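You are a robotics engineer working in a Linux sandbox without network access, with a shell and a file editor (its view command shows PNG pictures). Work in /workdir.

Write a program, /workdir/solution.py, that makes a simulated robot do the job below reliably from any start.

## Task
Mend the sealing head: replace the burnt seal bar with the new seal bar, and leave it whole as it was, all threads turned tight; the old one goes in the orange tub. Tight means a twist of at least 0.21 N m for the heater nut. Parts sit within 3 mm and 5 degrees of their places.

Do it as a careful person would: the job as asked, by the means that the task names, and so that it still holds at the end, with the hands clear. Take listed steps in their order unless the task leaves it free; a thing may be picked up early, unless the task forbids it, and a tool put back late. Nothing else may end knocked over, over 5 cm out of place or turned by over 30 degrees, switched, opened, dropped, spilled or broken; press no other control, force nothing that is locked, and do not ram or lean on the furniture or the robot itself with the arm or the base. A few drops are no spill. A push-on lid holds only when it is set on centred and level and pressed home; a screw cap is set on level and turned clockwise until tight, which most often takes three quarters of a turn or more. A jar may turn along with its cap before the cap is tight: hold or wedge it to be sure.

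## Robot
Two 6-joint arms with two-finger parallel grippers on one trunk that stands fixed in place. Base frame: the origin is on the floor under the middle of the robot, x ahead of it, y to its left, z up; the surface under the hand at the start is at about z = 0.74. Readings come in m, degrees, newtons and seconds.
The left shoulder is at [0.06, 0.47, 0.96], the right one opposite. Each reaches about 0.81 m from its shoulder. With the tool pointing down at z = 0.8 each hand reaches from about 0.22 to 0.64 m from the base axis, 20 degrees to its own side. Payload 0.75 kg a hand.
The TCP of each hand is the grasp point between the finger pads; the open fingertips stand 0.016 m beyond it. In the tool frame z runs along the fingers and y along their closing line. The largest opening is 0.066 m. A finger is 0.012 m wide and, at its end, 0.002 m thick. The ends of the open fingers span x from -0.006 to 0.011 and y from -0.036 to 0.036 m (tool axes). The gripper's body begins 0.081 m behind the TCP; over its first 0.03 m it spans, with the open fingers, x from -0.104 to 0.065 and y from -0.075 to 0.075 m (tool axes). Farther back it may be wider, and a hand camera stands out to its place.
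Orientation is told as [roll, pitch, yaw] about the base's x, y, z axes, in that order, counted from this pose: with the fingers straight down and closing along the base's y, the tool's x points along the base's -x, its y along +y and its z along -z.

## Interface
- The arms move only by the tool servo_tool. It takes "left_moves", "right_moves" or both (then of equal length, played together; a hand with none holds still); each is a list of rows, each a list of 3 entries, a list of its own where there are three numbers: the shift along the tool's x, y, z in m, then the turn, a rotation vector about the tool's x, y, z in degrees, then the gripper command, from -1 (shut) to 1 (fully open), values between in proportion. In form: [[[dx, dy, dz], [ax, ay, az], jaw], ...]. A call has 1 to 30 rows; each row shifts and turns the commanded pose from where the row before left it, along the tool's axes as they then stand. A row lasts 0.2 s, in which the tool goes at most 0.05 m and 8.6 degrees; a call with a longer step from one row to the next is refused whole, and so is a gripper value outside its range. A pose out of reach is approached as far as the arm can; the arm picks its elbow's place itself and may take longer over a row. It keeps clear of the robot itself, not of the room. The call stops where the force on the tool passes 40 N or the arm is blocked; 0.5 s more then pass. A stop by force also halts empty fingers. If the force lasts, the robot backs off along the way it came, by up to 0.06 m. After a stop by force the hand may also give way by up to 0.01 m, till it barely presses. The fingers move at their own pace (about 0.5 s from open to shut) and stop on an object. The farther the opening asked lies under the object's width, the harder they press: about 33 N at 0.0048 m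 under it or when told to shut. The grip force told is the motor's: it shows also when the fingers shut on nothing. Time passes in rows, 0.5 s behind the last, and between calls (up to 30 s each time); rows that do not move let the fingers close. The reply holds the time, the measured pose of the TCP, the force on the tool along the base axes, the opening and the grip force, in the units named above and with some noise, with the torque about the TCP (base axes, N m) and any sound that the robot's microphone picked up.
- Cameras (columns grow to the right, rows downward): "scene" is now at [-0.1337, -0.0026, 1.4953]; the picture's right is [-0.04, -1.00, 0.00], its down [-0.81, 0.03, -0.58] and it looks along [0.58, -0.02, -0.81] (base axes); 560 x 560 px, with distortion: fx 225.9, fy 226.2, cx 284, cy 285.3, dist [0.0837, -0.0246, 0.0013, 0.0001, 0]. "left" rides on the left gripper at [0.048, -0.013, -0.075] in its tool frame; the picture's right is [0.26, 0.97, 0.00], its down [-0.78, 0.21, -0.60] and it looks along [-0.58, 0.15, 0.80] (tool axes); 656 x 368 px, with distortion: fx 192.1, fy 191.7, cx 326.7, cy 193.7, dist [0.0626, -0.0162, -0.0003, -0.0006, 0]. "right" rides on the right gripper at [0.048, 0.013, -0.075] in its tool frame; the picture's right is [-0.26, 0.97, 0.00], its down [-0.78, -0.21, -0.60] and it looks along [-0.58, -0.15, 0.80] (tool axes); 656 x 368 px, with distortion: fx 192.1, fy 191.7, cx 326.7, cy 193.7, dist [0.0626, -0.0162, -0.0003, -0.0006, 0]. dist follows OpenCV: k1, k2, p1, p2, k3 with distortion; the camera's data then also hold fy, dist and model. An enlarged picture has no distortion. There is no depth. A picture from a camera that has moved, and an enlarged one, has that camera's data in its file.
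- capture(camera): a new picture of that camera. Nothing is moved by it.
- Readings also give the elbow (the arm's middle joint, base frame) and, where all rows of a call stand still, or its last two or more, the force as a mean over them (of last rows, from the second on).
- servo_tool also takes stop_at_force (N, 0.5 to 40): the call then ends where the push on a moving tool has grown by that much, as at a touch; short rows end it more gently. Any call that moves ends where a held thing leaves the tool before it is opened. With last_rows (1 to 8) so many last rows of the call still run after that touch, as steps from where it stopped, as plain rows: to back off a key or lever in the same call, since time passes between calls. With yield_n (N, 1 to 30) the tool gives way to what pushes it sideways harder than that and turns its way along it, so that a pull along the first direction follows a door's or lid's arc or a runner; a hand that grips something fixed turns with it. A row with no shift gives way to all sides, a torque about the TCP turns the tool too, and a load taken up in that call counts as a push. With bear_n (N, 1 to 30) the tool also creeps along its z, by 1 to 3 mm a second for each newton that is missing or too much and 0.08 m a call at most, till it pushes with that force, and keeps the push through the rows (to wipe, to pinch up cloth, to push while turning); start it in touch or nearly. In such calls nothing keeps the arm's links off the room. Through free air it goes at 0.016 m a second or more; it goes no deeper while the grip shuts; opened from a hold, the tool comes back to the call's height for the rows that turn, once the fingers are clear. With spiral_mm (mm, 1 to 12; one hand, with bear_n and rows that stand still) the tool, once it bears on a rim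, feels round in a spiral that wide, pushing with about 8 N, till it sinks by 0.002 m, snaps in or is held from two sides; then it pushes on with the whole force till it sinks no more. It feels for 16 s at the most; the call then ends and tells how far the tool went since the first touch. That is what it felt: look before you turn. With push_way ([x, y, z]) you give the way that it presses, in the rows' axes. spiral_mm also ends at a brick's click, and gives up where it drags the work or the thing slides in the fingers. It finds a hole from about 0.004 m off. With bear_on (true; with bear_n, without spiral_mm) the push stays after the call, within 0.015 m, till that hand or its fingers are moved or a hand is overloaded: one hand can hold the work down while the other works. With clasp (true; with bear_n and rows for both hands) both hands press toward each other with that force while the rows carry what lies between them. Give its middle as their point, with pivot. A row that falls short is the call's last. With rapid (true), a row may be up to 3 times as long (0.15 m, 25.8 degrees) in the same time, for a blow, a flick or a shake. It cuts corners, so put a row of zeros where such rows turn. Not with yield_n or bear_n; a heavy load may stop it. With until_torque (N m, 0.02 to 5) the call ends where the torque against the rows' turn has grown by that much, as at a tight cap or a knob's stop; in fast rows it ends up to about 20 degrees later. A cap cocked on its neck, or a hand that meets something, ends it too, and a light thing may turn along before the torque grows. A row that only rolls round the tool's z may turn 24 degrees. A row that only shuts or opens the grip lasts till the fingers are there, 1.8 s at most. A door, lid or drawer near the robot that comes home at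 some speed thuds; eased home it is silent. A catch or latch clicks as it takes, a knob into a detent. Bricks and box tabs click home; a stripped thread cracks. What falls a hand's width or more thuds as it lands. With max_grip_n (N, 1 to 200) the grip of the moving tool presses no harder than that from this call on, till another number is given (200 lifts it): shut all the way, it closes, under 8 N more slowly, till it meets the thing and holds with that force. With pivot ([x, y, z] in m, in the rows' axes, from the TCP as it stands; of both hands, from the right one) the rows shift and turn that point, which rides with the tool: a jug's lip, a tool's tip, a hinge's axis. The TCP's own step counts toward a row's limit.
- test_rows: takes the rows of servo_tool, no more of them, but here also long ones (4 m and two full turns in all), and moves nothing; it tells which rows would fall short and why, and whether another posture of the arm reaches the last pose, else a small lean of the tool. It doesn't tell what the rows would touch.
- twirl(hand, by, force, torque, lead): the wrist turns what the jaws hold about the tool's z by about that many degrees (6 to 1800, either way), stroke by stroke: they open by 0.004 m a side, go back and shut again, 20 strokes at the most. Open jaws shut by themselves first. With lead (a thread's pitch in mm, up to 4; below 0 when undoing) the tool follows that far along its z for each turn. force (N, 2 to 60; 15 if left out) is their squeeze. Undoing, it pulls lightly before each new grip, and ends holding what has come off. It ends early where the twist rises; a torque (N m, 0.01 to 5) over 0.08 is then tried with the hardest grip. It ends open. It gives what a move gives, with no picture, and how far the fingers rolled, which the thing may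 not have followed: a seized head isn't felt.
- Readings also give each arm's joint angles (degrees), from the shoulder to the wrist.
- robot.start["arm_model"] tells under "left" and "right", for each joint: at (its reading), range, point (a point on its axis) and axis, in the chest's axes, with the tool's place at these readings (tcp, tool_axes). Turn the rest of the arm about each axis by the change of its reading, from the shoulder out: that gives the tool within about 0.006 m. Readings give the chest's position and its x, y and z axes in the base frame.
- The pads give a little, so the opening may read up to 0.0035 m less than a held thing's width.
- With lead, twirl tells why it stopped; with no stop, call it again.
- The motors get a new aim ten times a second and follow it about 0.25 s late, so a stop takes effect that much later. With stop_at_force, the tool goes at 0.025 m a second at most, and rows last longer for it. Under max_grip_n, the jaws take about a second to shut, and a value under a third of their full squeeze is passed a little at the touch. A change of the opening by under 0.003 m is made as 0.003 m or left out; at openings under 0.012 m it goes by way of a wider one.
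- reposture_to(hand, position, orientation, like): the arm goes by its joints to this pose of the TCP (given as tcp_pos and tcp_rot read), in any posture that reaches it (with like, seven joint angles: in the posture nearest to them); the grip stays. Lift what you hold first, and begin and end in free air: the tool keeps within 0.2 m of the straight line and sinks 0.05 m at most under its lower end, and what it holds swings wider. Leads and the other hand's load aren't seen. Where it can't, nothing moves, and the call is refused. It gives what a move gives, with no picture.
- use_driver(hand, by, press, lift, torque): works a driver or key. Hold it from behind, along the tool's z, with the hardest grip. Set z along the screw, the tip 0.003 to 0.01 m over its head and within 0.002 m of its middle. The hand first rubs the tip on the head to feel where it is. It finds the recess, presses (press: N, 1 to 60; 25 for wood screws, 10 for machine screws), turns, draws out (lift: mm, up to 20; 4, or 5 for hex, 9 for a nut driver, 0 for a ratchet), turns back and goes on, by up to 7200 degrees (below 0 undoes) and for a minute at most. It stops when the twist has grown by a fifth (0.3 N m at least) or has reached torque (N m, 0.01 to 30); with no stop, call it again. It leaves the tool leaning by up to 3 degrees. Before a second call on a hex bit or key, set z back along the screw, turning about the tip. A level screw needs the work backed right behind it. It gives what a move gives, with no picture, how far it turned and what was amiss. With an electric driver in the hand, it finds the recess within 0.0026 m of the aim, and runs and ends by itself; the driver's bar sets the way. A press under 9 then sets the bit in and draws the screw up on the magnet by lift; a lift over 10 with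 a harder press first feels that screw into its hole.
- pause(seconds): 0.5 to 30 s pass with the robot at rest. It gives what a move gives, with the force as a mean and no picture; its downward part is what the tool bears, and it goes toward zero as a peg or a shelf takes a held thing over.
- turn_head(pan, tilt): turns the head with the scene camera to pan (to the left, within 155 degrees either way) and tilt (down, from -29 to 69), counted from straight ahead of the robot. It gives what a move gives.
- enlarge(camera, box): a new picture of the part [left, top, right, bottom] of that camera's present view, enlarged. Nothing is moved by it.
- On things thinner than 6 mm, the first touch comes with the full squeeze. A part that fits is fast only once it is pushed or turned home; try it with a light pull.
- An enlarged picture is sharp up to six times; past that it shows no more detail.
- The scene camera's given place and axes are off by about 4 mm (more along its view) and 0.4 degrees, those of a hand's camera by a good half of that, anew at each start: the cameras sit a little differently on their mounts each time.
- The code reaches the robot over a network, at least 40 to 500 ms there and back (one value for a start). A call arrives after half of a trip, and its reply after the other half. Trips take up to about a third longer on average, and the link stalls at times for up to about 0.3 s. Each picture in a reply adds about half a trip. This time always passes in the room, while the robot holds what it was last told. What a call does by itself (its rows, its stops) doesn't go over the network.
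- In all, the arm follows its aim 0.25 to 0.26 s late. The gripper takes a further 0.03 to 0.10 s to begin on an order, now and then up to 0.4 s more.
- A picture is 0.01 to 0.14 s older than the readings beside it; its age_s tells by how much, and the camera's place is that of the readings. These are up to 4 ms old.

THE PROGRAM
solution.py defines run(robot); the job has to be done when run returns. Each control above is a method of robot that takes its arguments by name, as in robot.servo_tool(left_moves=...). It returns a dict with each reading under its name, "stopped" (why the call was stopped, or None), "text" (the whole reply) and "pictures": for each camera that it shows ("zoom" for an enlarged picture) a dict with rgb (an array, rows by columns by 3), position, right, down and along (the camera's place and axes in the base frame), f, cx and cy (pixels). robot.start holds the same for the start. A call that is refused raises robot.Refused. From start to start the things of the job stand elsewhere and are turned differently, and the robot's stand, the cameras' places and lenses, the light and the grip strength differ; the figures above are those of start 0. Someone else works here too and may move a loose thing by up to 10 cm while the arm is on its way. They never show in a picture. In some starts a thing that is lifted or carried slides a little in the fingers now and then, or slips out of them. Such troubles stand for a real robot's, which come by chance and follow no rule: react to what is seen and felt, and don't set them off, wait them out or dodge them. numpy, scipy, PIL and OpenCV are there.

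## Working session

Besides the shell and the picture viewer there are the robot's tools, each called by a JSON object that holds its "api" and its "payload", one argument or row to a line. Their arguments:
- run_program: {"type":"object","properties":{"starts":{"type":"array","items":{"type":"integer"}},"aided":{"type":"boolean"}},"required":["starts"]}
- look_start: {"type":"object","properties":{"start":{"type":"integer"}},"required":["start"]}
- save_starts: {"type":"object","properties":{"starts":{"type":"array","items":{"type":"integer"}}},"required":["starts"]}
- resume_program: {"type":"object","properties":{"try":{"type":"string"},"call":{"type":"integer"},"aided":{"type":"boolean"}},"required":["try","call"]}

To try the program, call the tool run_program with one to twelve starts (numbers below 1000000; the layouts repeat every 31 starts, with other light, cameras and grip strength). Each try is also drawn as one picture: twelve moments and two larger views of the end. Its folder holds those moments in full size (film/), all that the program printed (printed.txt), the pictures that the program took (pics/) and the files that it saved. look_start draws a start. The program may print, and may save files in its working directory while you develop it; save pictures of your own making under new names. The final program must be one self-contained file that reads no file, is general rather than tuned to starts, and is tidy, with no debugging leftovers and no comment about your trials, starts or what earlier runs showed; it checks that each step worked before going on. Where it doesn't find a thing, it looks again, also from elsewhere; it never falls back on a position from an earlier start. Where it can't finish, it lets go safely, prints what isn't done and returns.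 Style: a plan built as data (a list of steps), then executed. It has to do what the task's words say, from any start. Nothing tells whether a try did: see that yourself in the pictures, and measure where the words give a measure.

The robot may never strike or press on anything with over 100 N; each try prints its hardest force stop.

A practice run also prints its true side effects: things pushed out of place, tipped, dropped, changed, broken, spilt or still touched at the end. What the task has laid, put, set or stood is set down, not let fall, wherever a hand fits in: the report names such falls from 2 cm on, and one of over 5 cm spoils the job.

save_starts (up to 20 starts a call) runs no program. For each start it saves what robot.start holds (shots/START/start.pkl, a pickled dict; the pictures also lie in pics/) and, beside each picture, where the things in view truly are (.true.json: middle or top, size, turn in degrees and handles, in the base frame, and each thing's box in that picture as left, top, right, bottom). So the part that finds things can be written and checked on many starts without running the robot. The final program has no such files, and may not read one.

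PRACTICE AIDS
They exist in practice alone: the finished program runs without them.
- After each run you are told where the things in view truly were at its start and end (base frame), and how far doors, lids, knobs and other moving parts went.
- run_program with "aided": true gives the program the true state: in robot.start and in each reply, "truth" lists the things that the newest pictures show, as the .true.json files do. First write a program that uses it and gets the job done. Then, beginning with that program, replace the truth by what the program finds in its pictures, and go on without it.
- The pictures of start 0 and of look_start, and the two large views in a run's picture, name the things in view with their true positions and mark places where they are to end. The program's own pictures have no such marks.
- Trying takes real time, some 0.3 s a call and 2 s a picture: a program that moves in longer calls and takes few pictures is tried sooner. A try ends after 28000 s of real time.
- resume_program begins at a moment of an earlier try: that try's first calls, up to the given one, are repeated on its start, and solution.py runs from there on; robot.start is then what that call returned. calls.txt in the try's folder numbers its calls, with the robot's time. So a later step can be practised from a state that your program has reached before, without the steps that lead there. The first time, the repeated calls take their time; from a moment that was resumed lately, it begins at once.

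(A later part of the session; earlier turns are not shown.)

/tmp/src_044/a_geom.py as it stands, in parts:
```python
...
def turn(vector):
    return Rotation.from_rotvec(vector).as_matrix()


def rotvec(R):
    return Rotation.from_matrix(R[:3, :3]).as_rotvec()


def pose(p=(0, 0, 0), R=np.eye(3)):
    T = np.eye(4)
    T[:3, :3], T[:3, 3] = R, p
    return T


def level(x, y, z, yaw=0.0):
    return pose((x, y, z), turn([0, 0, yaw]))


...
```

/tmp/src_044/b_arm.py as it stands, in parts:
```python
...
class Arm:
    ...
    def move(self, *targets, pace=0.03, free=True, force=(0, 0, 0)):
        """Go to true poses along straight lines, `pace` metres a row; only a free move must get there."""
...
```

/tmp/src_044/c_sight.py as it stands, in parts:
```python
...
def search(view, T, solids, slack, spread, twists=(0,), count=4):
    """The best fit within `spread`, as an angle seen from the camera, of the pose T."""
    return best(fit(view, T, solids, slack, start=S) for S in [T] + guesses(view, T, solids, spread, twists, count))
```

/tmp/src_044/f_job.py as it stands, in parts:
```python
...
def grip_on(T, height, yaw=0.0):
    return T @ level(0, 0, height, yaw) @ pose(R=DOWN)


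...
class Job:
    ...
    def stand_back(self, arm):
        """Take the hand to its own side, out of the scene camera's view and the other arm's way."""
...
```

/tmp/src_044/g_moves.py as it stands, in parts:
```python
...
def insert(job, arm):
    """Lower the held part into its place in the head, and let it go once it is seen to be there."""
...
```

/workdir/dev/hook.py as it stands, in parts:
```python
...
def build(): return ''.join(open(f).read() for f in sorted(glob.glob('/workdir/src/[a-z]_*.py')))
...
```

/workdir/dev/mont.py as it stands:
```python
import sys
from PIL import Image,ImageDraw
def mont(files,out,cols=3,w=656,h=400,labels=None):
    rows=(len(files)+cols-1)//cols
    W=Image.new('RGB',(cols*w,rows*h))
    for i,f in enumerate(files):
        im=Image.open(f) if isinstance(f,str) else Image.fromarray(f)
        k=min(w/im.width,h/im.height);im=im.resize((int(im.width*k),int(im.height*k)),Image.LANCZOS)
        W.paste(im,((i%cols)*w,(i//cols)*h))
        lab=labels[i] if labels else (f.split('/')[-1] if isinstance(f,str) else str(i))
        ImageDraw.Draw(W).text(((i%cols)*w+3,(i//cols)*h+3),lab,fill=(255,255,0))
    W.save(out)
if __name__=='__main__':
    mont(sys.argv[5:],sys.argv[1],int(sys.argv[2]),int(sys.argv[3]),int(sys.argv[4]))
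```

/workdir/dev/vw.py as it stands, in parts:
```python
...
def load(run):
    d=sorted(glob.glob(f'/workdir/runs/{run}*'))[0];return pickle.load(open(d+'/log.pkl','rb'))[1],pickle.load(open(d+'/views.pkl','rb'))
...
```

```bash
cd /workdir && awk '/step 4 call/,/step 5 call/' runs/044_start113/trace.txt | cut -c1-220;  awk '/step 7 call/,/step 8 call/' runs/044_start113/trace.txt | cut -c1-220; awk '/step 10 call/,/xxx/' runs/044_start113/trace.txt | head -50 | cut -c1-190
```

```text
 [step 4 call 104 t 159.1]
  105 l mv [319.  82. 870.] e [-0.3  0.6 -0.3  0.  -0.   0. ] F [ 0. -0. -5.] w 0.0381
  106 l mv [277. 441. 949.] e [-3.3  0.7 -0.5 -0.1 -0.4  0. ] F [ 6. -1. -0.] w 0.0381
  109 locate head [(1.04, [302, 25]), (0.92, [302, 25]), (0.48, [598, 22])] [302.  29. 740.]
  109 locate tub [(1.11, [356, -225]), (0.63, [358, -221]), (0.42, [375, -245])] [ 356. -225.  740.]
  110 l mv [321.  81. 895.] e [ 1.   0.6 -2.1  0.2  0.1  0.1] F [-5.  8. -1.] w 0.0381
  111 see head 0.77 [ 5.5 -1.6  1. ] [-0.5 -0.3 -0.1]
  112 l mv [321.  76. 857.] e [ 0.8 -0.1  0.1  0.1  0.2  0.1] F [ 1. -1.  3.] w 0.0381
  113 see head 0.80 [-0.5  0.   0. ] [-0.1  0.1 -0. ]
  114 l mv [321.  74. 847.] e [-0.2 -1.7 -1.1  0.1 -0.1 -0.3] F [ 2. -1.  3.] w 0.0381
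  114 l st [321.  74. 847.] e [-0.2 -1.7 -1.1  0.1 -0.1 -0.3] F [ 2. -1.  3.] w 0.0381
  115 l mv [320.  75. 826.] e [-0.6 -0.8 -1.5 -0.1 -0.1 -0.2] F [ 1. -2.  3.] w 0.0381
  117 l st [321.  76. 827.] e [ 0.   0.7 -0.4  0.4  0.3  0.1] F [-5.  7. -0.] w 0.0381
  119 l mv! [321.  76. 840.] e [ 0.   0.5 -3.2  0.4  0.2  0. ] F [-0.  0. -5.] w 0.0282
  120 l mv [321.  77. 846.] e [-0.6  0.7 -3.   0.3  0.2  0. ] F [ 0.  1. -5.] w 0.0282
  121 load 0.74 [ 0.2 -1.5  0. ] [-0.   0.3 -0. ]
      held [-0.5 -1.5 19.6] tilt 0.1
  stop 122 stopped in row 11 (left hand): the held thing left the tool; the commanded pose is now the measured one
  122 l mv [308. 124. 830.] e [ 17.2 -65.   49.3   0.6   0.9 -28.6] F [-0. -0. -0.] w 0.0
  trouble: the left arm was stopped on its way
  125 l mv [310. 120. 882.] e [ 1.1 -3.5 11.6 -0.8 -0.5 -0. ] F [-1.  0. -4.] w 0.01
  126 anchor left True
  127 l mv [280. 438. 953.] e [ 0.1 -1.9  3.5 -0.   0.  -0.8] F [ 7. -1. -0.] w 0.01
  130 locate head [(1.06, [302, 25]), (0.98, [302, 26]), (0.48, [605, 17])] [302.  25. 740.]
  130 locate tub [(1.12, [356, -225]), (0.62, [358, -221]), (0.42, [375, -245])] [ 356. -225.  740.]
  131 l mv [278. 439. 953.] e [-1.9  1.3 -0.7  0.1  0.2  0.3] F [-1.  0. -2.] w 0.0656
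  132 l mv [464.  76. 862.] e [-3.2  2.   2.1 -0.3  0.1 -0.2] F [-10.   9.  -1.] w 0.0656
  134 l mv [480. 160. 860.] e [0.6 1.5 0.2 0.3 0.5 0.3] F [10. -8. -2.] w 0.0656
  136 l mv [563. 146. 862.] e [-0.4 -0.1  2.  -1.6 -2.8  0.1] F [-14.   9.  -0.] w 0.0656
  137 examine left nut [563.  77. 749.] support 102 at [540.  77. 755.] roll 91 yaw 155 30s || true [([538, 78, 755], -25.0, 90), ([281, -21, 809], -110.0, 0)]
  137 locate left nut [(0.73, [563, 77]), (0.69, [352, 81]), (0.53, [348, 82])] [540.  77. 746.]
undo the right nut
 [step 5 call 137 t 220.4]
 [step 7 call 244 t 395.8]
  245 r mv [ 259. -172.  872.] e [-0.7  0.   1.8 -0.   0.2  0.3] F [ 0. -0. -5.] w 0.0384
  246 r mv [ 281. -440.  951.] e [ 0.7 -0.2  1.1 -0.1 -0.2  0.3] F [ 2.  1. -6.] w 0.0384
  249 locate head [(1.17, [303, 24]), (1.09, [303, 24]), (0.43, [600, 89])] [302.  26. 740.]
  249 locate tub [(1.09, [356, -225]), (0.64, [358, -221]), (0.43, [338, -245])] [ 356. -225.  740.]
  250 r mv [303.  24. 895.] e [ 1.  -1.8  5.   0.2 -0.  -0.1] F [ -6. -12.  -1.] w 0.0384
  251 see head 0.76 [0.7 0.5 0.2] [0.2 0.1 0. ]
  252 r mv [301.  24. 843.] e [-0.4 -1.1  3.  -0.1  0.   0.4] F [1. 2. 2.] w 0.0384
  253 see head 0.67 [-0.2  0.2 -0.5] [-0.1 -0.2 -0.2]
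  254 r mv [302.  26. 825.] e [-0.5 -0.3  0.8 -0.1 -0.1  0.5] F [0. 2. 2.] w 0.0384
  255 r st [302.  26. 824.] e [ 0.2 -0.2 -0.4 -0.1 -0.2 -0. ] F [0. 0. 2.] w 0.0384
  256 r mv [301.  26. 803.] e [-1.1 -0.2 -0.2 -0.2 -0.1  0.3] F [0. 3. 3.] w 0.0384
  260 r st [303.  26. 802.] e [ 0.7  0.4 -0.6 -0.3  0.2  0. ] F [ -5. -11.   2.] w 0.0384
  262 r mv! [303.  27. 812.] e [ 0.   0.3 -6.6 -0.4  0.4 -0. ] F [ 3.  3. -8.] w 0.0296
  263 r mv [302.  26. 845.] e [-1.  -0.6 -5.1 -0.6  0.1  0.1] F [-0. -1. -7.] w 0.0296
  264 r mv [302.  26. 847.] e [-0.3  0.1 -3.  -0.   0.   0. ] F [ 2.  1. -6.] w 0.0296
  265 load 0.75 [ 0.6  1.2 -0.6] [0.  0.3 0.2]
      held [ 1.1  1.2 19.8] tilt 0.1
  267 r mv [ 473. -353.  780.] e [ 0.9 -0.  -0.9 -0.2  0.4  0.1] F [-8. -2. -0.] w 0.0296
  268 load 0.77 [-0.6 -0.3  0. ] [ 0.   0.1 -0.1]
      held [ 0.5  0.9 19.8] tilt 0.0
  269 r mv! [ 473. -354.  761.] e [ 1.9 -1.   4.4  0.   0.3 -0.2] F [ 0. -0. 14.] w 0.0296
  271 r mv [ 475. -353.  794.] e [ 2.   0.9  0.4  0.3 -0.2  0.3] F [ 0. -0. -4.] w 0.0394
  272 see heater block 0.65 [ 1.  -0.4  1.5] [ 0.6 -0.8 -0.5]
put the burnt bar in the tub
 [step 8 call 272 t 445.9]
 [step 10 call 341 t 563.8]
  342 l mv [308.  18. 886.] e [ 1.9 -2.  16.1 -2.2 -1.  -0. ] F [ 0.  0. -4.] w 0.0335
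  343 anchor left True
  344 l mv [277. 440. 950.] e [-3.  -0.4  0.1 -0.1 -0.5 -0.1] F [ 6. -0. -0.] w 0.0335
  347 locate head [(1.06, [303, 24]), (0.46, [582, 5]), (0.4, [646, -53])] [302.  25. 740.]
  347 locate tub [(0.91, [356, -225]), (0.87, [356, -225]), (0.7, [358, -225])] [ 354. -224.  741.]
  347 locate heater block [(1.06, [480, -356]), (1.04, [479, -356])] [ 471. -353.  743.]
  348 r mv [ 469. -353.  845.] e [-1.7  0.5 -3.3 -0.2  0.5 -0. ] F [-7. -2. -0.] w 0.0474
  349 see heater block 0.64 [-0.8 -0.  -2.3] [0.9 0.8 0.3]
  350 r mv [ 469. -351.  790.] e [-2.6  1.1 -1.4 -0.1  0.5  0.3] F [2. 1. 3.] w 0.0474
  351 see heater block 0.61 [-0.1  0.3 -0.4] [-0.2  0.3  0. ]
  352 r mv [ 469. -353.  780.] e [-2.  -0.4 -1.4 -0.1  0.5  0.2] F [-0.  1.  3.] w 0.0474
  353 r st [ 471. -354.  780.] e [-0.4 -1.3 -2.1 -0.1  0.2  0. ] F [-3. -1.  3.] w 0.0474
  354 r mv [ 471. -351.  760.] e [-0.4  1.7 -0.7  0.   0.   0.1] F [ 1. -0.  2.] w 0.0474
  355 r st [ 471. -353.  760.] e [-0.1 -0.2 -1.1  0.   0.   0.1] F [3. 1. 3.] w 0.0474
  357 r mv [ 472. -353.  778.] e [ 0.5 -0.  -3.  -0.2  0.5  0.2] F [ 0.  0. -7.] w 0.0296
  358 load 0.67 [ 0.4  1.3 -0.6] [-0.  -0.4 -0. ]
      held [ 0.1  1.3 19.3] tilt 0.5
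  361 r mv [231.  34. 794.] e [  7.8 -18.3 -60.    0.2   0.4  -1.9] F [ -3. -11.  -0.] w 0.0296
  trouble: the right arm was stopped on its way
  364 r mv [270.  73. 775.] e [-91.4 504.3  -4.8   2.9   0.9  86.5] F [-26. -14.   8.] w 0.0298
  trouble: the right arm was stopped on its way
  365 r mv [282.  86. 775.] e [ 12.2  12.6 -38.6  -0.4  -0.2  -1.5] F [-22. -11.   5.] w 0.0296
  trouble: the right arm was stopped on its way
  366 r mv [288.  87. 776.] e [  5.7   0.9 -56.7   0.8  -0.1  -0.1] F [-22. -11.   6.] w 0.0296
  trouble: the right arm was stopped on its way
  367 r mv [290.  87. 776.] e [  2.3   0.6 -63.4   0.6  -0.2  -0.4] F [-14.  12.  18.] w 0.0296
  trouble: the right arm was stopped on its way
  368 r mv [290.  87. 776.] e [  0.   -0.  -70.    0.5  -0.1  -0.5] F [-17.   9.  24.] w 0.0296
  trouble: the right arm was stopped on its way
  369 r mv [291.  88. 775.] e [  0.2   0.9 -70.6   0.7  -0.3  -0.3] F [-16.   8.  28.] w 0.0296
  trouble: the right arm was stopped on its way
  370 r mv [291.  89. 774.] e [  0.3   1.5 -72.    1.   -0.4  -0.3] F [-23.  -6.  27.] w 0.0296
  trouble: the right arm was stopped on its way
  371 r mv [288.  98. 763.] e [ -2.8   8.5 -83.2   1.7  -0.4   0.3] F [-4. -9. 19.] w 0.0298
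  trouble: the right arm was stopped on its way
  372 r mv [289. 100. 761.] e [  0.7   2.1 -71.6   0.6  -0.3  -0.1] F [ 0.  6. 24.] w 0.0298
  trouble: the right arm was stopped on its way
  373 r mv [289. 102. 759.] e [ -0.1   1.9 -68.8   0.8  -0.4  -0. ] F [ 0.  8. 29.] w 0.0303
  trouble: the right arm was stopped on its way
  374 r mv [289. 103. 758.] e [ -0.2   1.1 -70.9   0.8  -0.3  -0. ] F [ 2.  9. 33.] w 0.0301
  trouble: the right arm was stopped on its way
  stop 375 stopped in row 2 (right hand): the force on the tool passed its limit at 48 N (the readings are from after the stop); the commanded pose is now the measured one
  375 r mv [288. 102. 758.] e [ -0.4  -0.5 -70.8   0.2  -0.2  -0.2] F [ -5. -13.  -1.] w 0.0299
  trouble: the right arm was stopped on its way
  376 r mv [289. 106. 848.] e [ 0.8  3.9 19.4  1.9 -0.6 -0.1] F [ 1.  3. -6.] w 0.0299
  379 r mv [ 363. -424.  785.] e [ 1.4  7.6  4.1  1.7 -1.   0.1] F [-5. -1. -0.] w 0.0299
  380 load 0.61 [-2.5  0.4 -1.4] [0.  6.9 0.1]
      held [-0.1  1.7 17.8] tilt 6.3
  381 r mv! [ 363. -421.  759.] e [ 3.8  9.5  4.5  2.  -0.9 -0.2] F [ 2. -0.  4.] w 0.0298
```

```bash
cd /workdir && awk '/step 6 call/,/xxx/' runs/044_start117/trace.txt | grep -vE 'see head| mv ' | head -60 | cut -c1-220; awk '/step 6 call/,/xxx/' runs/044_start117/trace.txt | head -24 | cut -c1-220
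```

```text
 [step 6 call 212 t 323.0]
  217 locate head [(1.07, [327, -6]), (0.96, [327, -6]), (0.55, [618, 52])] [330.  -6. 740.]
  217 locate tub [(0.93, [354, -297]), (0.86, [354, -297]), (0.48, [336, -319])] [ 354. -296.  740.]
  222 r st [310. -53. 846.] e [ 1.5  0.9 -1.7 -0.2 -0.1  0.1] F [1. 2. 3.] w 0.0382
  225 r st [308. -55. 826.] e [-0.2 -0.5 -1.1 -0.1  0.2  0.1] F [-4. -8.  1.] w 0.0382
  227 r mv! [308. -55. 844.] e [-1.1 -0.8  0.9 -0.1 -0.2 -0. ] F [ 1.  0. -5.] w 0.0283
  229 load 0.67 [1.  1.7 0.4] [-0.  0.  0.]
      held [ 0.4  1.7 19.4] tilt 0.1
  stop 230 stopped in row 15 (right hand): the held thing left the tool; the commanded pose is now the measured one
  trouble: the right arm was stopped on its way
  234 anchor right True
  238 locate head [(1.12, [326, -6]), (0.96, [326, -6]), (0.52, [621, 14])] [328.  -4. 740.]
  238 locate tub [(0.95, [354, -297]), (0.89, [354, -297]), (0.46, [336, -319])] [ 354. -296.  740.]
  248 examine right nut [352. -23. 749.] support 26 at [310. -56. 792.] roll 173 yaw 13 65s || true [([320, 210, 757], -21.0, 0), ([192, -93, 749], -85.0, 180)]
  258 examine right nut [334. -58. 749.] support 11 at [310. -18. 793.] roll 97 yaw -118 165s || true [([320, 210, 757], -21.0, 0), ([192, -93, 749], -85.0, 180)]
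  268 examine right nut [327. -59. 749.] support 19 at [318. -25. 763.] roll -47 yaw -125 91s || true [([320, 210, 757], -21.0, 0), ([192, -93, 749], -85.0, 180)]
  279 examine right nut [309.  57. 749.] support 21 at [329.  27. 760.] roll 130 yaw -113 88s || true [([320, 210, 757], -21.0, 0), ([192, -93, 749], -85.0, 180)]
  289 examine right nut [384.  28. 749.] support 18 at [358. -16. 773.] roll 57 yaw 69 104s || true [([320, 210, 757], -21.0, 0), ([192, -93, 749], -85.0, 180)]
  300 examine right nut [272. -36. 749.] support 20 at [312. -40. 778.] roll 50 yaw 66 76s || true [([320, 210, 757], -21.0, 0), ([192, -93, 749], -85.0, 180)]
  310 examine right nut [347. -65. 749.] support 8 at [342. -27. 801.] roll 54 yaw -111 82s || true [([320, 210, 757], -21.0, 0), ([192, -93, 749], -85.0, 180)]
  310 locate right nut [(0.75, [352, -23]), (0.67, [334, -58]), (0.46, [327, -59])] None
  trouble: the right nut is not to be seen
  314 locate head [(1.11, [326, -6]), (0.98, [326, -6]), (0.51, [617, 53])] [333.  -6. 740.]
  314 locate tub [(0.93, [354, -297]), (0.86, [354, -297]), (0.46, [336, -319])] [ 354. -296.  740.]
  324 examine right nut [334. -58. 749.] support 10 at [319. -49. 779.] roll 56 yaw -111 56s || true [([320, 210, 757], -21.0, 0), ([192, -93, 749], -85.0, 180)]
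  334 examine right nut [352. -23. 749.] support 13 at [314. -12. 798.] roll -119 yaw 69 74s || true [([320, 210, 757], -21.0, 0), ([192, -93, 749], -85.0, 180)]
  341 examine right nut [ 416. -535.  749.] support 0 at [ 369. -547.  739.] roll 45 yaw 40 42s || true [([320, 210, 757], -21.0, 0), ([192, -93, 749], -85.0, 180)]
  352 examine right nut [334. -58. 749.] support 8 at [327. -33. 780.] roll 57 yaw -111 54s || true [([320, 210, 757], -21.0, 0), ([192, -93, 749], -85.0, 180)]
  363 examine right nut [314.  56. 749.] support 8 at [286.  20. 790.] roll -79 yaw -110 72s || true [([320, 210, 757], -21.0, 0), ([192, -93, 749], -85.0, 180)]
  373 examine right nut [388.  26. 749.] support 14 at [322.  29. 789.] roll 95 yaw -113 65s || true [([320, 210, 757], -21.0, 0), ([192, -93, 749], -85.0, 180)]
  385 examine right nut [277. -37. 749.] support 9 at [295. -24. 776.] roll -96 yaw 68 72s || true [([320, 210, 757], -21.0, 0), ([192, -93, 749], -85.0, 180)]
  395 examine right nut [351. -67. 749.] support 11 at [332. -42. 783.] roll 86 yaw -111 65s || true [([320, 210, 757], -21.0, 0), ([192, -93, 749], -85.0, 180)]
  395 locate right nut [(0.69, [334, -58]), (0.69, [352, -23]), (0.53, [416, -535])] None
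  trouble: the right nut is not to be seen
  400 locate head [(1.1, [326, -6]), (0.97, [326, -6]), (0.52, [620, 14])] [331.  -4. 740.]
  400 locate tub [(0.97, [354, -297]), (0.86, [354, -297]), (0.48, [336, -319])] [ 354. -296.  740.]
  410 examine right nut [352. -23. 749.] support 42 at [307. -55. 793.] roll 179 yaw 1 47s || true [([320, 210, 757], -21.0, 0), ([192, -93, 749], -85.0, 180)]
  420 examine right nut [334. -58. 749.] support 14 at [309. -17. 794.] roll 97 yaw -117 62s || true [([320, 210, 757], -21.0, 0), ([192, -93, 749], -85.0, 180)]
  430 examine right nut [334. -58. 749.] support 11 at [310. -18. 793.] roll 97 yaw -114 65s || true [([320, 210, 757], -21.0, 0), ([192, -93, 749], -85.0, 180)]
  437 examine right nut [ 434. -547.  749.] support 0 at [ 382. -535.  736.] roll 0 yaw 10 42s || true [([320, 210, 757], -21.0, 0), ([192, -93, 749], -85.0, 180)]
  448 examine right nut [312.  57. 749.] support 17 at [338.  30. 767.] roll -128 yaw 56 56s || true [([320, 210, 757], -21.0, 0), ([192, -93, 749], -85.0, 180)]
  458 examine right nut [386.  27. 749.] support 18 at [345.  50. 792.] roll -177 yaw -1 65s || true [([320, 210, 757], -21.0, 0), ([192, -93, 749], -85.0, 180)]
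  470 examine right nut [275. -36. 749.] support 25 at [283. -14. 765.] roll 54 yaw 66 72s || true [([320, 210, 757], -21.0, 0), ([192, -93, 749], -85.0, 180)]
  480 examine right nut [349. -66. 749.] support 9 at [325. -38. 783.] roll 40 yaw -99 62s || true [([320, 210, 757], -21.0, 0), ([192, -93, 749], -85.0, 180)]
  480 locate right nut [(0.77, [352, -23]), (0.7, [334, -58]), (0.54, [334, -58])] [307. -55. 784.]
  480 locate right nut [(0.77, [352, -23]), (0.7, [334, -58]), (0.54, [334, -58])] [307. -55. 784.]
  482 see right nut 0.15 [ -1.1 -13.5   1.1] [-0.4  0.3 -0.1]
  trouble: the right nut is not where it was
  486 locate head [(1.11, [326, -6]), (0.52, [617, 53]), (0.34, [611, -90])] [333.  -5. 740.]
  486 locate tub [(0.95, [354, -297]), (0.88, [354, -297]), (0.47, [336, -319])] [ 354. -296.  740.]
  496 examine right nut [333. -59. 749.] support 9 at [328. -32. 779.] roll 58 yaw -111 48s || true [([320, 210, 757], -21.0, 0), ([192, -93, 749], -85.0, 180)]
  506 examine right nut [307. -55. 793.] support 8 at [327. -35. 779.] roll 57 yaw -111 63s || true [([320, 210, 757], -21.0, 0), ([192, -93, 749], -85.0, 180)]
  516 examine right nut [333. -59. 749.] support 7 at [327. -33. 780.] roll 57 yaw -111 71s || true [([320, 210, 757], -21.0, 0), ([192, -93, 749], -85.0, 180)]
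  526 examine right nut [352. -23. 749.] support 0 at [318. -21. 745.] roll 0 yaw 10 70s || true [([320, 210, 757], -21.0, 0), ([192, -93, 749], -85.0, 180)]
  538 examine right nut [314.  56. 749.] support 14 at [346.  45. 782.] roll 133 yaw -116 72s || true [([320, 210, 757], -21.0, 0), ([192, -93, 749], -85.0, 180)]
  548 examine right nut [388.  26. 749.] support 14 at [322.  28. 789.] roll 94 yaw -111 68s || true [([320, 210, 757], -21.0, 0), ([192, -93, 749], -85.0, 180)]
  560 examine right nut [277. -37. 749.] support 20 at [311. -48. 786.] roll -131 yaw 70 79s || true [([320, 210, 757], -21.0, 0), ([192, -93, 749], -85.0, 180)]
  570 examine right nut [352. -67. 749.] support 12 at [335. -24. 785.] roll 53 yaw -111 68s || true [([320, 210, 757], -21.0, 0), ([192, -93, 749], -85.0, 180)]
  570 locate right nut [(0.75, [333, -59]), (0.62, [333, -59]), (0.55, [304, -49])] [307. -55. 784.]
  trouble: the right nut is not to be seen
 [step 6 call 212 t 323.0]
  213 r mv [310. -54. 869.] e [-0.4 -0.6 -1.5 -0.  -0.  -0.1] F [ 0. -2. -4.] w 0.0382
  214 r mv [ 280. -440.  948.] e [-0.1 -0.3 -2.1  0.  -0.3  0.2] F [5. 1. 0.] w 0.0382
  217 locate head [(1.07, [327, -6]), (0.96, [327, -6]), (0.55, [618, 52])] [330.  -6. 740.]
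  217 locate tub [(0.93, [354, -297]), (0.86, [354, -297]), (0.48, [336, -319])] [ 354. -296.  740.]
  218 r mv [310. -56. 894.] e [ 0.4 -0.  -2.6 -0.2  0.   0.1] F [-4. -9. -1.] w 0.0382
  219 see head 0.63 [-5.1 -2.4  0.3] [0.1 0.6 0.2]
  220 r mv [308. -51. 856.] e [-0.3  2.1 -1.1 -0.1 -0.1  0. ] F [2. 2. 2.] w 0.0382
  221 see head 0.77 [-0.1  0.3  0.3] [-0.1  0.2 -0.1]
  222 r mv [310. -53. 846.] e [ 1.5  0.9 -1.7 -0.2 -0.1  0.1] F [1. 2. 3.] w 0.0382
  222 r st [310. -53. 846.] e [ 1.5  0.9 -1.7 -0.2 -0.1  0.1] F [1. 2. 3.] w 0.0382
  223 r mv [309. -55. 826.] e [ 1.1 -1.  -0.5 -0.2 -0.   0.1] F [1. 3. 2.] w 0.0382
  225 r st [308. -55. 826.] e [-0.2 -0.5 -1.1 -0.1  0.2  0.1] F [-4. -8.  1.] w 0.0382
  227 r mv! [308. -55. 844.] e [-1.1 -0.8  0.9 -0.1 -0.2 -0. ] F [ 1.  0. -5.] w 0.0283
  228 r mv [308. -55. 850.] e [-0.2 -0.1  2.4  0.2 -0.1 -0. ] F [ 1.  2. -4.] w 0.0283
  229 load 0.67 [1.  1.7 0.4] [-0.  0.  0.]
      held [ 0.4  1.7 19.4] tilt 0.1
  stop 230 stopped in row 15 (right hand): the held thing left the tool; the commanded pose is now the measured one
  230 r mv [ 289. -109.  811.] e [ 21.5  62.8  30.2  -0.1  -0.1 -12.8] F [-0. -0. -0.] w 0.0
  trouble: the right arm was stopped on its way
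  233 r mv [ 291. -107.  883.] e [ 1.8  2.  12.6  1.2 -0.8 -0.4] F [ 1. -1. -4.] w 0.0101
  234 anchor right True
  235 r mv [ 276. -441.  949.] e [-3.6 -0.6 -1.2 -0.2  0.1  0.1] F [ 5.  1. -0.] w 0.0101
  238 locate head [(1.12, [326, -6]), (0.96, [326, -6]), (0.52, [621, 14])] [328.  -4. 740.]
```

```bash
cd /workdir/dev && python3 - <<'E'
import pickle,numpy as np
s,L=pickle.load(open('/workdir/runs/044_start113/log.pkl','rb'))
for i in range(357,366):
    n,k,r=L[i];print(i+1,n,len(k.get('right_moves',[])));print('   ',r['text'][:900].replace('\n',' | ') if n!='enlarge' else '')
E
ls ../runs/044_start113/film
```

```text
358 enlarge 0
    
359 servo_tool 30
    time_s: 595.7 | left_tcp_pos: [0.269, 0.4402, 0.9485] | left_tcp_rot: [-0.4, 0.5, 2.1] | left_contact_force: [2.0, 0.1, -1.7] | left_wrist_torque: [0.0, 0.0, 0.01] | left_grip_width: 0.0335 | left_grasp_force: 0.1 | left_joint angles: [7.6, -23.8, 0.0, 135.3, 0.5, 68.9, 9.5] | left_elbow: [-0.0059, 0.4792, 1.2591] | right_tcp_pos: [0.3633, -0.1673, 0.8059] | right_tcp_rot: [-1.4, -1.1, 51.1] | right_contact_force: [-4.5, -6.3, -1.3] | right_wrist_torque: [0.13, -0.2, 0.06] | right_grip_width: 0.0296 | right_grasp_force: 32.9 | right_joint angles: [45.5, 28.0, 0.0, 101.7, -1.7, 49.1, -4.5] | right_elbow: [0.1949, -0.3321, 1.1971] | right joints allow a turn about the tool's z of: [180.0, -170.0] | chest position: [0.0001, -0.0, 0.9598] | chest axes: [[1.0, 0.0, 0.0], [0.0, 1.0, 0.0], [0.0, 0.0, 1.0]] | head pan, tilt: [1.4, 48.1]
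360 servo_tool 30
    time_s: 602.4 | left_tcp_pos: [0.2689, 0.4402, 0.9487] | left_tcp_rot: [-0.4, 0.4, 2.1] | left_contact_force: [2.3, 0.4, -0.8] | left_wrist_torque: [-0.04, -0.05, -0.02] | left_grip_width: 0.0335 | left_grasp_force: 0.0 | left_joint angles: [7.6, -23.8, 0.0, 135.3, 0.5, 68.9, 9.5] | left_elbow: [-0.0058, 0.479, 1.2579] | right_tcp_pos: [0.2388, 0.0213, 0.831] | right_tcp_rot: [-1.5, -1.3, 69.8] | right_contact_force: [-2.9, -9.8, -0.7] | right_wrist_torque: [-0.17, 0.02, 0.03] | right_grip_width: 0.0296 | right_grasp_force: 33.1 | right_joint angles: [70.6, 41.1, 0.0, 71.8, -1.7, 66.0, 1.4] | right_elbow: [0.1402, -0.2419, 1.1468] | right joints allow a turn about the tool's z of: [170.0, -170.0] | chest position: [0.0001, -0.0, 0.9598] | chest axes: [[1.0, 0.0, 0.0], [0.0, 1.0, 0.0], [0.0, 0.0, 1.0]] | head pan, tilt: [1.4, 48.1]
361 servo_tool 14
    time_s: 604.5 | left_tcp_pos: [0.2689, 0.4402, 0.9488] | left_tcp_rot: [-0.4, 0.4, 2.1] | left_contact_force: [1.8, -0.3, -0.2] | left_wrist_torque: [-0.03, -0.03, 0.01] | left_grip_width: 0.0335 | left_grasp_force: 0.1 | left_joint angles: [7.6, -23.9, 0.0, 135.3, 0.5, 68.9, 9.5] | left_elbow: [-0.0058, 0.479, 1.2579] | right_tcp_pos: [0.2218, 0.0447, 0.7929] | right_tcp_rot: [-1.6, -1.4, 72.3] | right_contact_force: [-3.1, -11.3, -0.2] | right_wrist_torque: [0.26, -0.01, 0.01] | right_grip_width: 0.0296 | right_grasp_force: 33.6 | right_joint angles: [73.1, 47.7, 0.0, 67.0, -1.8, 64.0, 1.6] | right_elbow: [0.1358, -0.2189, 1.118] | right hand out of reach, approached as far as the arm can: row 7 (row 7: the arm would meet the robot's body; short by 0.01 m and 1.0 degrees) | right joints allow a turn about the tool's z of: [170.0, -30.0] | chest position: [0.0001, -0.0, 0.9598] | chest axes: [[1.0, 0.0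, 0.0], [0.0, 1.0, 0.0],
362 servo_tool 30
    time_s: 605.8 | left_tcp_pos: [0.2689, 0.4402, 0.9488] | left_tcp_rot: [-0.4, 0.4, 2.1] | left_contact_force: [1.9, -0.3, 0.0] | left_wrist_torque: [0.0, 0.02, -0.01] | left_grip_width: 0.0335 | left_grasp_force: 0.1 | left_joint angles: [7.6, -23.9, 0.0, 135.3, 0.5, 68.9, 9.5] | left_elbow: [-0.0058, 0.479, 1.2579] | right_tcp_pos: [0.2216, 0.0443, 0.7917] | right_tcp_rot: [-1.6, -1.3, 72.3] | right_contact_force: [-1.5, -5.7, -0.3] | right_wrist_torque: [-0.1, 0.08, -0.01] | right_grip_width: 0.0296 | right_grasp_force: 32.6 | right_joint angles: [73.1, 47.9, 0.0, 66.9, -1.8, 64.0, 1.6] | right_elbow: [0.1362, -0.219, 1.1169] | right hand out of reach, approached as far as the arm can: row 2 (row 2: the arm would meet the robot's body; short by 0.028 m and 1.0 degrees) | right joints allow a turn about the tool's z of: [0.0, -30.0] | chest position: [0.0001, -0.0, 0.9598] | chest axes: [[1.0, 0.0, 0.0], [0.0, 1.0, 0.0], [0.0
363 servo_tool 30
    time_s: 606.7 | left_tcp_pos: [0.2689, 0.4402, 0.9488] | left_tcp_rot: [-0.4, 0.4, 2.1] | left_contact_force: [1.5, -0.4, 0.1] | left_wrist_torque: [-0.04, -0.02, 0.01] | left_grip_width: 0.0335 | left_grasp_force: 0.0 | left_joint angles: [7.6, -23.9, 0.0, 135.3, 0.5, 68.9, 9.5] | left_elbow: [-0.0058, 0.479, 1.2579] | right_tcp_pos: [0.2216, 0.0444, 0.7916] | right_tcp_rot: [-1.6, -1.3, 72.3] | right_contact_force: [-1.1, -5.3, 0.4] | right_wrist_torque: [-0.13, 0.08, 0.0] | right_grip_width: 0.0296 | right_grasp_force: 33.4 | right_joint angles: [73.2, 47.9, 0.0, 66.9, -1.8, 64.0, 1.6] | right_elbow: [0.1362, -0.219, 1.1169] | right hand out of reach, approached as far as the arm can: row 1 (row 1: the arm would meet the robot's body; short by 0.01 m and 0.0 degrees) | right joints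 allow a turn about the tool's z of: [0.0, -30.0] | chest position: [0.0001, -0.0, 0.9598] | chest axes: [[1.0, 0.0, 0.0], [0.0, 1.0, 0.0], [0.0,
364 servo_tool 16
    time_s: 610.6 | left_tcp_pos: [0.2689, 0.4402, 0.9489] | left_tcp_rot: [-0.4, 0.4, 2.1] | left_contact_force: [0.6, -0.5, -0.1] | left_wrist_torque: [0.0, 0.01, -0.01] | left_grip_width: 0.0335 | left_grasp_force: 0.1 | left_joint angles: [7.6, -23.9, 0.0, 135.3, 0.5, 68.9, 9.5] | left_elbow: [-0.0068, 0.4789, 1.258] | right_tcp_pos: [0.2598, 0.0843, 0.7736] | right_tcp_rot: [0.9, -1.5, 59.1] | right_contact_force: [-26.2, -14.1, 8.1] | right_wrist_torque: [0.17, -0.09, 0.43] | right_grip_width: 0.0298 | right_grasp_force: 32.8 | right_joint angles: [70.0, 62.1, 0.0, 42.3, 0.6, 74.0, 10.6] | right_elbow: [0.1601, -0.195, 1.048] | right joints allow a turn about the tool's z of: [160.0, -180.0] | chest position: [-0.0003, -0.0001, 0.9598] | chest axes: [[1.0, 0.0, 0.0005], [0.0, 1.0, 0.0001], [-0.0005, -0.0001, 1.0]] | head pan, tilt: [1.4, 48.1]
365 servo_tool 14
    time_s: 611.6 | left_tcp_pos: [0.2689, 0.4402, 0.949] | left_tcp_rot: [-0.4, 0.4, 2.1] | left_contact_force: [0.4, -0.8, 0.1] | left_wrist_torque: [-0.03, -0.02, 0.0] | left_grip_width: 0.0335 | left_grasp_force: 0.1 | left_joint angles: [7.6, -23.9, 0.0, 135.3, 0.5, 68.9, 9.5] | left_elbow: [-0.0068, 0.4789, 1.258] | right_tcp_pos: [0.2717, 0.097, 0.7735] | right_tcp_rot: [0.5, -1.3, 57.3] | right_contact_force: [-22.4, -10.7, 5.2] | right_wrist_torque: [0.14, 0.03, -0.14] | right_grip_width: 0.0296 | right_grasp_force: 32.5 | right_joint angles: [69.4, 70.1, 0.0, 26.2, 0.2, 82.4, 12.1] | right_elbow: [0.1661, -0.187, 1.0059] | right hand out of reach, approached as far as the arm can: row 1 (row 1: joint 2 at its end (1 is at the shoulder);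 short by 0.027 m and 2.0 degrees) | right joints allow a turn about the tool's z of: [160.0, -180.0] | chest position: [-0.0003, -0.0001, 0.9598] | chest axes: [[1.0, 0.0, 0.0004], [0.0, 
366 servo_tool 13
    time_s: 612.5 | left_tcp_pos: [0.2689, 0.4402, 0.949] | left_tcp_rot: [-0.4, 0.4, 2.1] | left_contact_force: [1.2, -0.4, 0.2] | left_wrist_torque: [-0.02, -0.01, -0.03] | left_grip_width: 0.0335 | left_grasp_force: 0.1 | left_joint angles: [7.6, -23.9, 0.0, 135.3, 0.5, 68.9, 9.5] | left_elbow: [-0.0068, 0.4789, 1.258] | right_tcp_pos: [0.2774, 0.098, 0.7744] | right_tcp_rot: [0.8, -2.0, 57.2] | right_contact_force: [-21.7, -11.0, 5.6] | right_wrist_torque: [-0.16, 0.15, -0.07] | right_grip_width: 0.0296 | right_grasp_force: 32.8 | right_joint angles: [68.9, 70.2, 0.0, 25.8, 0.4, 81.9, 11.6] | right_elbow: [0.169, -0.1881, 1.005] | right hand out of reach, approached as far as the arm can: row 1 (row 1: joint 2 at its end (1 is at the shoulder); short by 0.035 m and 0.0 degrees) | right joints allow a turn about the tool's z of: [160.0, -180.0] | chest position: [-0.0002, 0.0001, 0.9598] | chest axes: [[1.0, 0.0, 0.0003], [0.0,
00_0s.png
01_38s.png
02_61s.png
03_92s.png
04_120s.png
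05_149s.png
06_200s.png
07_266s.png
08_335s.png
09_446s.png
10_555s.png
11_654s.png
```

View /workdir/runs/044_start113/film.png

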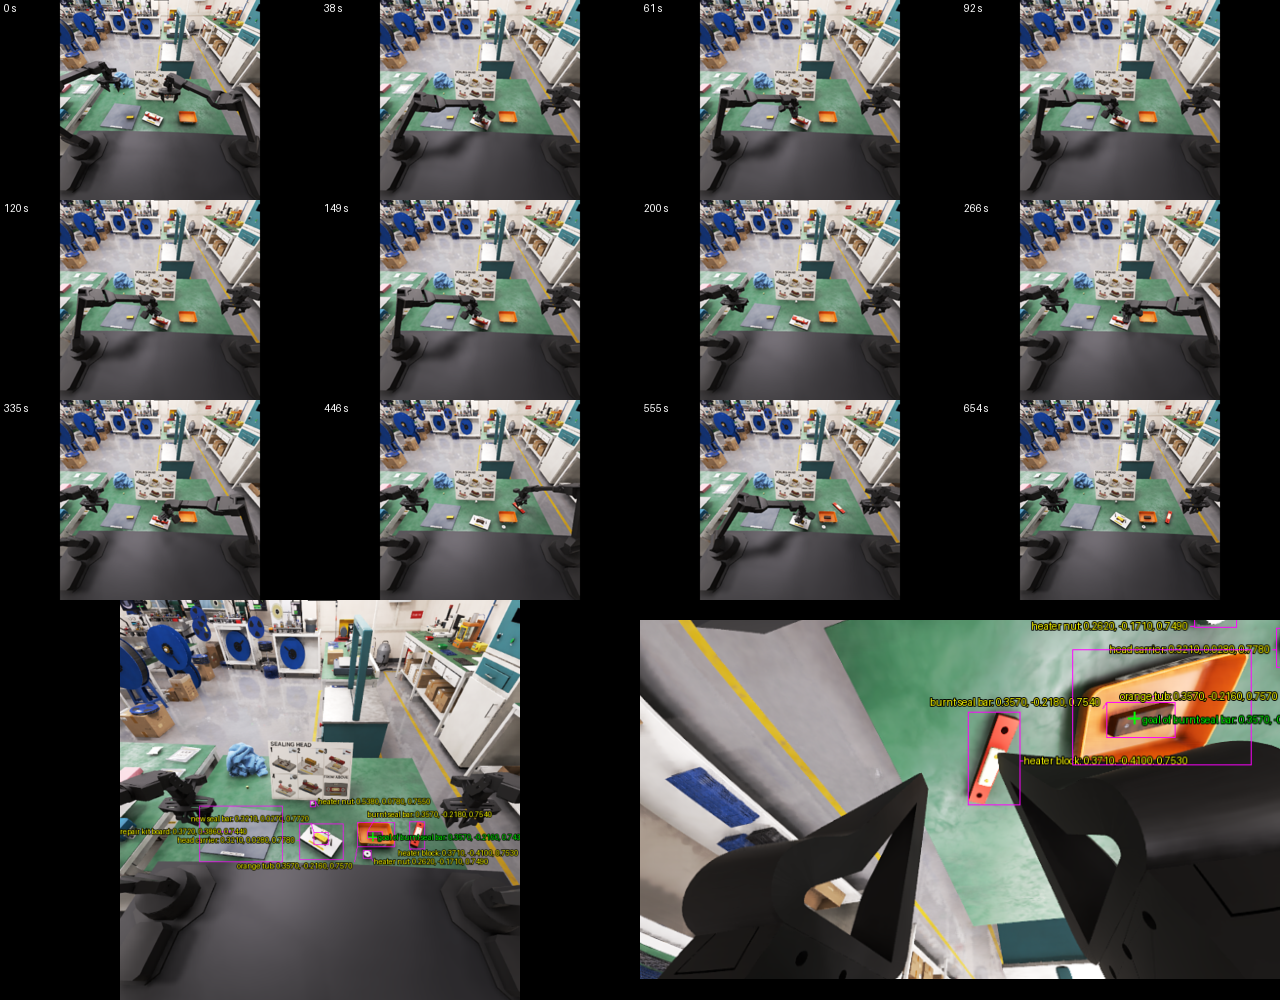

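```bash
cd /workdir && cat > solution.py <<'E'
import sys;sys.path.insert(0,'/workdir/dev')
from hook import *
exec(build())
import re,pickle
def run(robot):
    job=Job(robot);out=[]
    for arm in job.arms.values(): job.stand_back(arm)
    arm=job.arms['right'];first=True
    for y in(-0.05,-0.25):
      for z in(0.76,0.79,0.83,0.86,0.9,0.95):
        for yaw in range(-180,180,30):
          for lean in((0,) if y<-.1 or z>.77 else (0,20,35)):
            T=pose((0.30,y,z),turn([0,lean*DEG,0])@turn([0,0,yaw*DEG])@DOWN)
            M=pose((0.36,y*.5-.15,0.9),turn([0,0,yaw*DEG])@DOWN)
            rows=[];A=arm.command
            for B in(M,T):
                s=inv(A)@B;rows.append([s[:3,3].tolist(),(rotvec(s)/DEG).tolist(),1]);A=B
            d=(T[:3,:3].T@[-0.007,0,0]).tolist()
            rows+=[[d,[0,0,0],1]]*28
            try: r=robot.test_rows(right_moves=rows)
            except robot.Refused as e: print('ref',e);continue
            if first: print(r['text']);first=False
            out.append((y,z,yaw,lean,r['text']))
    pickle.dump(out,open('body.pkl','wb'))
    for i,a in enumerate([(0.3,-0.2,0.12,0),(0.3,-0.2,0.12,180)]):
        arm.move(grip_on(level(a[0],a[1],TABLE),a[2],a[3]*DEG*.9));robot.capture(camera='right')
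E
```

```text
(no output)
```

{"api": "run_program", "payload": {
  "starts": [117],
  "aided": true
}}

```text
start 117: the program ran to its end; ended at 42 s after 176 calls; force stops 0; side effects: none; picture: runs/045_start117/film.png
truly, at the start (base frame, m): head carrier middle [0.362, -0.058, 0.778], turned -116.0 degrees; new seal bar middle [0.425, 0.205, 0.758], turned 20.0 degrees; heater block middle [0.362, -0.058, 0.795], turned -116.0 degrees; heater nut middle [0.386, -0.01, 0.809], turned -116.0 degrees; heater nut middle [0.338, -0.107, 0.809], turned -116.0 degrees; burnt seal bar middle [0.362, -0.058, 0.772], turned -116.0 degrees; orange tub top [0.36, -0.296, 0.743], turned -83.0 degrees; orange tub middle [0.36, -0.296, 0.757], turned -83.0 degrees; repair kit board middle [0.386, 0.275, 0.744], turned -101.0 degrees
truly, at the end (base frame, m): head carrier middle [0.362, -0.058, 0.778], turned -116.0 degrees; new seal bar middle [0.425, 0.205, 0.758], turned 20.0 degrees; heater block middle [0.362, -0.058, 0.795], turned -116.0 degrees; heater nut middle [0.386, -0.01, 0.809], turned -116.0 degrees; heater nut middle [0.338, -0.107, 0.809], turned -116.0 degrees; burnt seal bar middle [0.362, -0.058, 0.772], turned -116.0 degrees; orange tub top [0.36, -0.296, 0.743], turned -83.0 degrees; orange tub middle [0.36, -0.296, 0.757], turned -83.0 degrees; repair kit board middle [0.386, 0.275, 0.744], turned -101.0 degrees; leaflet middle [0.691, 0.004, 0.873], turned -92.0 degrees
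right hand would fall short: row 1, 2, 3, 4, 5, 6, 7, 8, 9, 10, 11, 12, 13, 14, 15, 16, 17, 18, 19, 20, 21, 22, 23, 24, 25, 26, 27, 28, 29, 30 (row 1: joint 6 at its end (1 is at the shoulder); short by 0.068 m and 43.0 degrees; no clear posture reaches the last pose from here)
```

```bash
cd /workdir && python3 - <<'E'
import pickle,re,collections
O=pickle.load(open('runs/045_start117/body.pkl','rb'))
R=collections.defaultdict(list)
for y,z,yaw,lean,t in O:
    m=re.search(r'\(row (\d+): ([^;(]*)',t)
    R[y,z,lean].append('   --  ' if not m else '%4d%-3s'%(300-7*(int(m[1])-2),'B' if 'body' in m[2] else 'j'+m[2][6] if 'joint' in m[2] else '?'))
print(' '*20,''.join('%4d   '%a for a in range(-180,180,30)))
for k,v in R.items(): print('%-20s'%str(k),''.join(v))
print(set(re.search(r'\(row (\d+): ([^;(]*)',t)[2] for *_,t in O if '(row' in t))
E
P=runs/045_start117/pics; ls $P; python3 dev/mont.py dev/a.png 2 800 450 $(ls $P/*right.png | tail -2)
```

```text
                     -180   -150   -120    -90    -60    -30      0     30     60     90    120    150   
(-0.05, 0.76, 0)      307j6  307j6  300j6  244B   244B   223B   230B   230B   244B   244B   244B   223B  
(-0.05, 0.76, 20)     307j6  307j6  216B   216B   216B   209B   181B   209B   216B   216B   216B   202B  
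(-0.05, 0.76, 35)     307j6  307j6  202B   209B   209B   202B   181B   202B   209B   209B   202B   195B  
(-0.05, 0.79, 0)      307j6  307j6  300j6  230B   237B   223B   195B   223B   237B   230B   237B   223B  
(-0.05, 0.83, 0)      307j6  307j6  300j6  216B   216B   202B   181B   202B   216B   216B   216B   202B  
(-0.05, 0.86, 0)      307j6  307j6  300j6    --     --     --     --     --     --     --     --     --  
(-0.05, 0.9, 0)       307j6  307j6  300j6    --     --     --     --     --     --     --     --     --  
(-0.05, 0.95, 0)      307j6  307j6  300j6    --     --     --     --     --     --     --     --     --  
(-0.25, 0.76, 0)      307j6  307j6  244B   244B   244B   223B   230B   223B   244B   244B   244B   223B  
(-0.25, 0.79, 0)      307j6  307j6  237B   230B   237B   223B   195B   223B   237B   230B   237B   223B  
(-0.25, 0.83, 0)      307j6  307j6  216B   216B   216B   202B   188B   202B   216B   216B   216B   202B  
(-0.25, 0.86, 0)      307j6  307j6  195j6    --     --     --     --     --     --     --     --     --  
(-0.25, 0.9, 0)       307j6  307j6  202j6    --     --     --     --     --     --     --     --     --  
(-0.25, 0.95, 0)      307j6  307j6  202j6    --     --     --     --     --     --     --     --     --  
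{"the arm would meet the robot's body", 'joint 6 at its end '}
000_left.json
000_left.png
000_right.json
000_right.png
000_scene.json
000_scene.png
180_right.json
180_right.png
183_right.json
183_right.png
```

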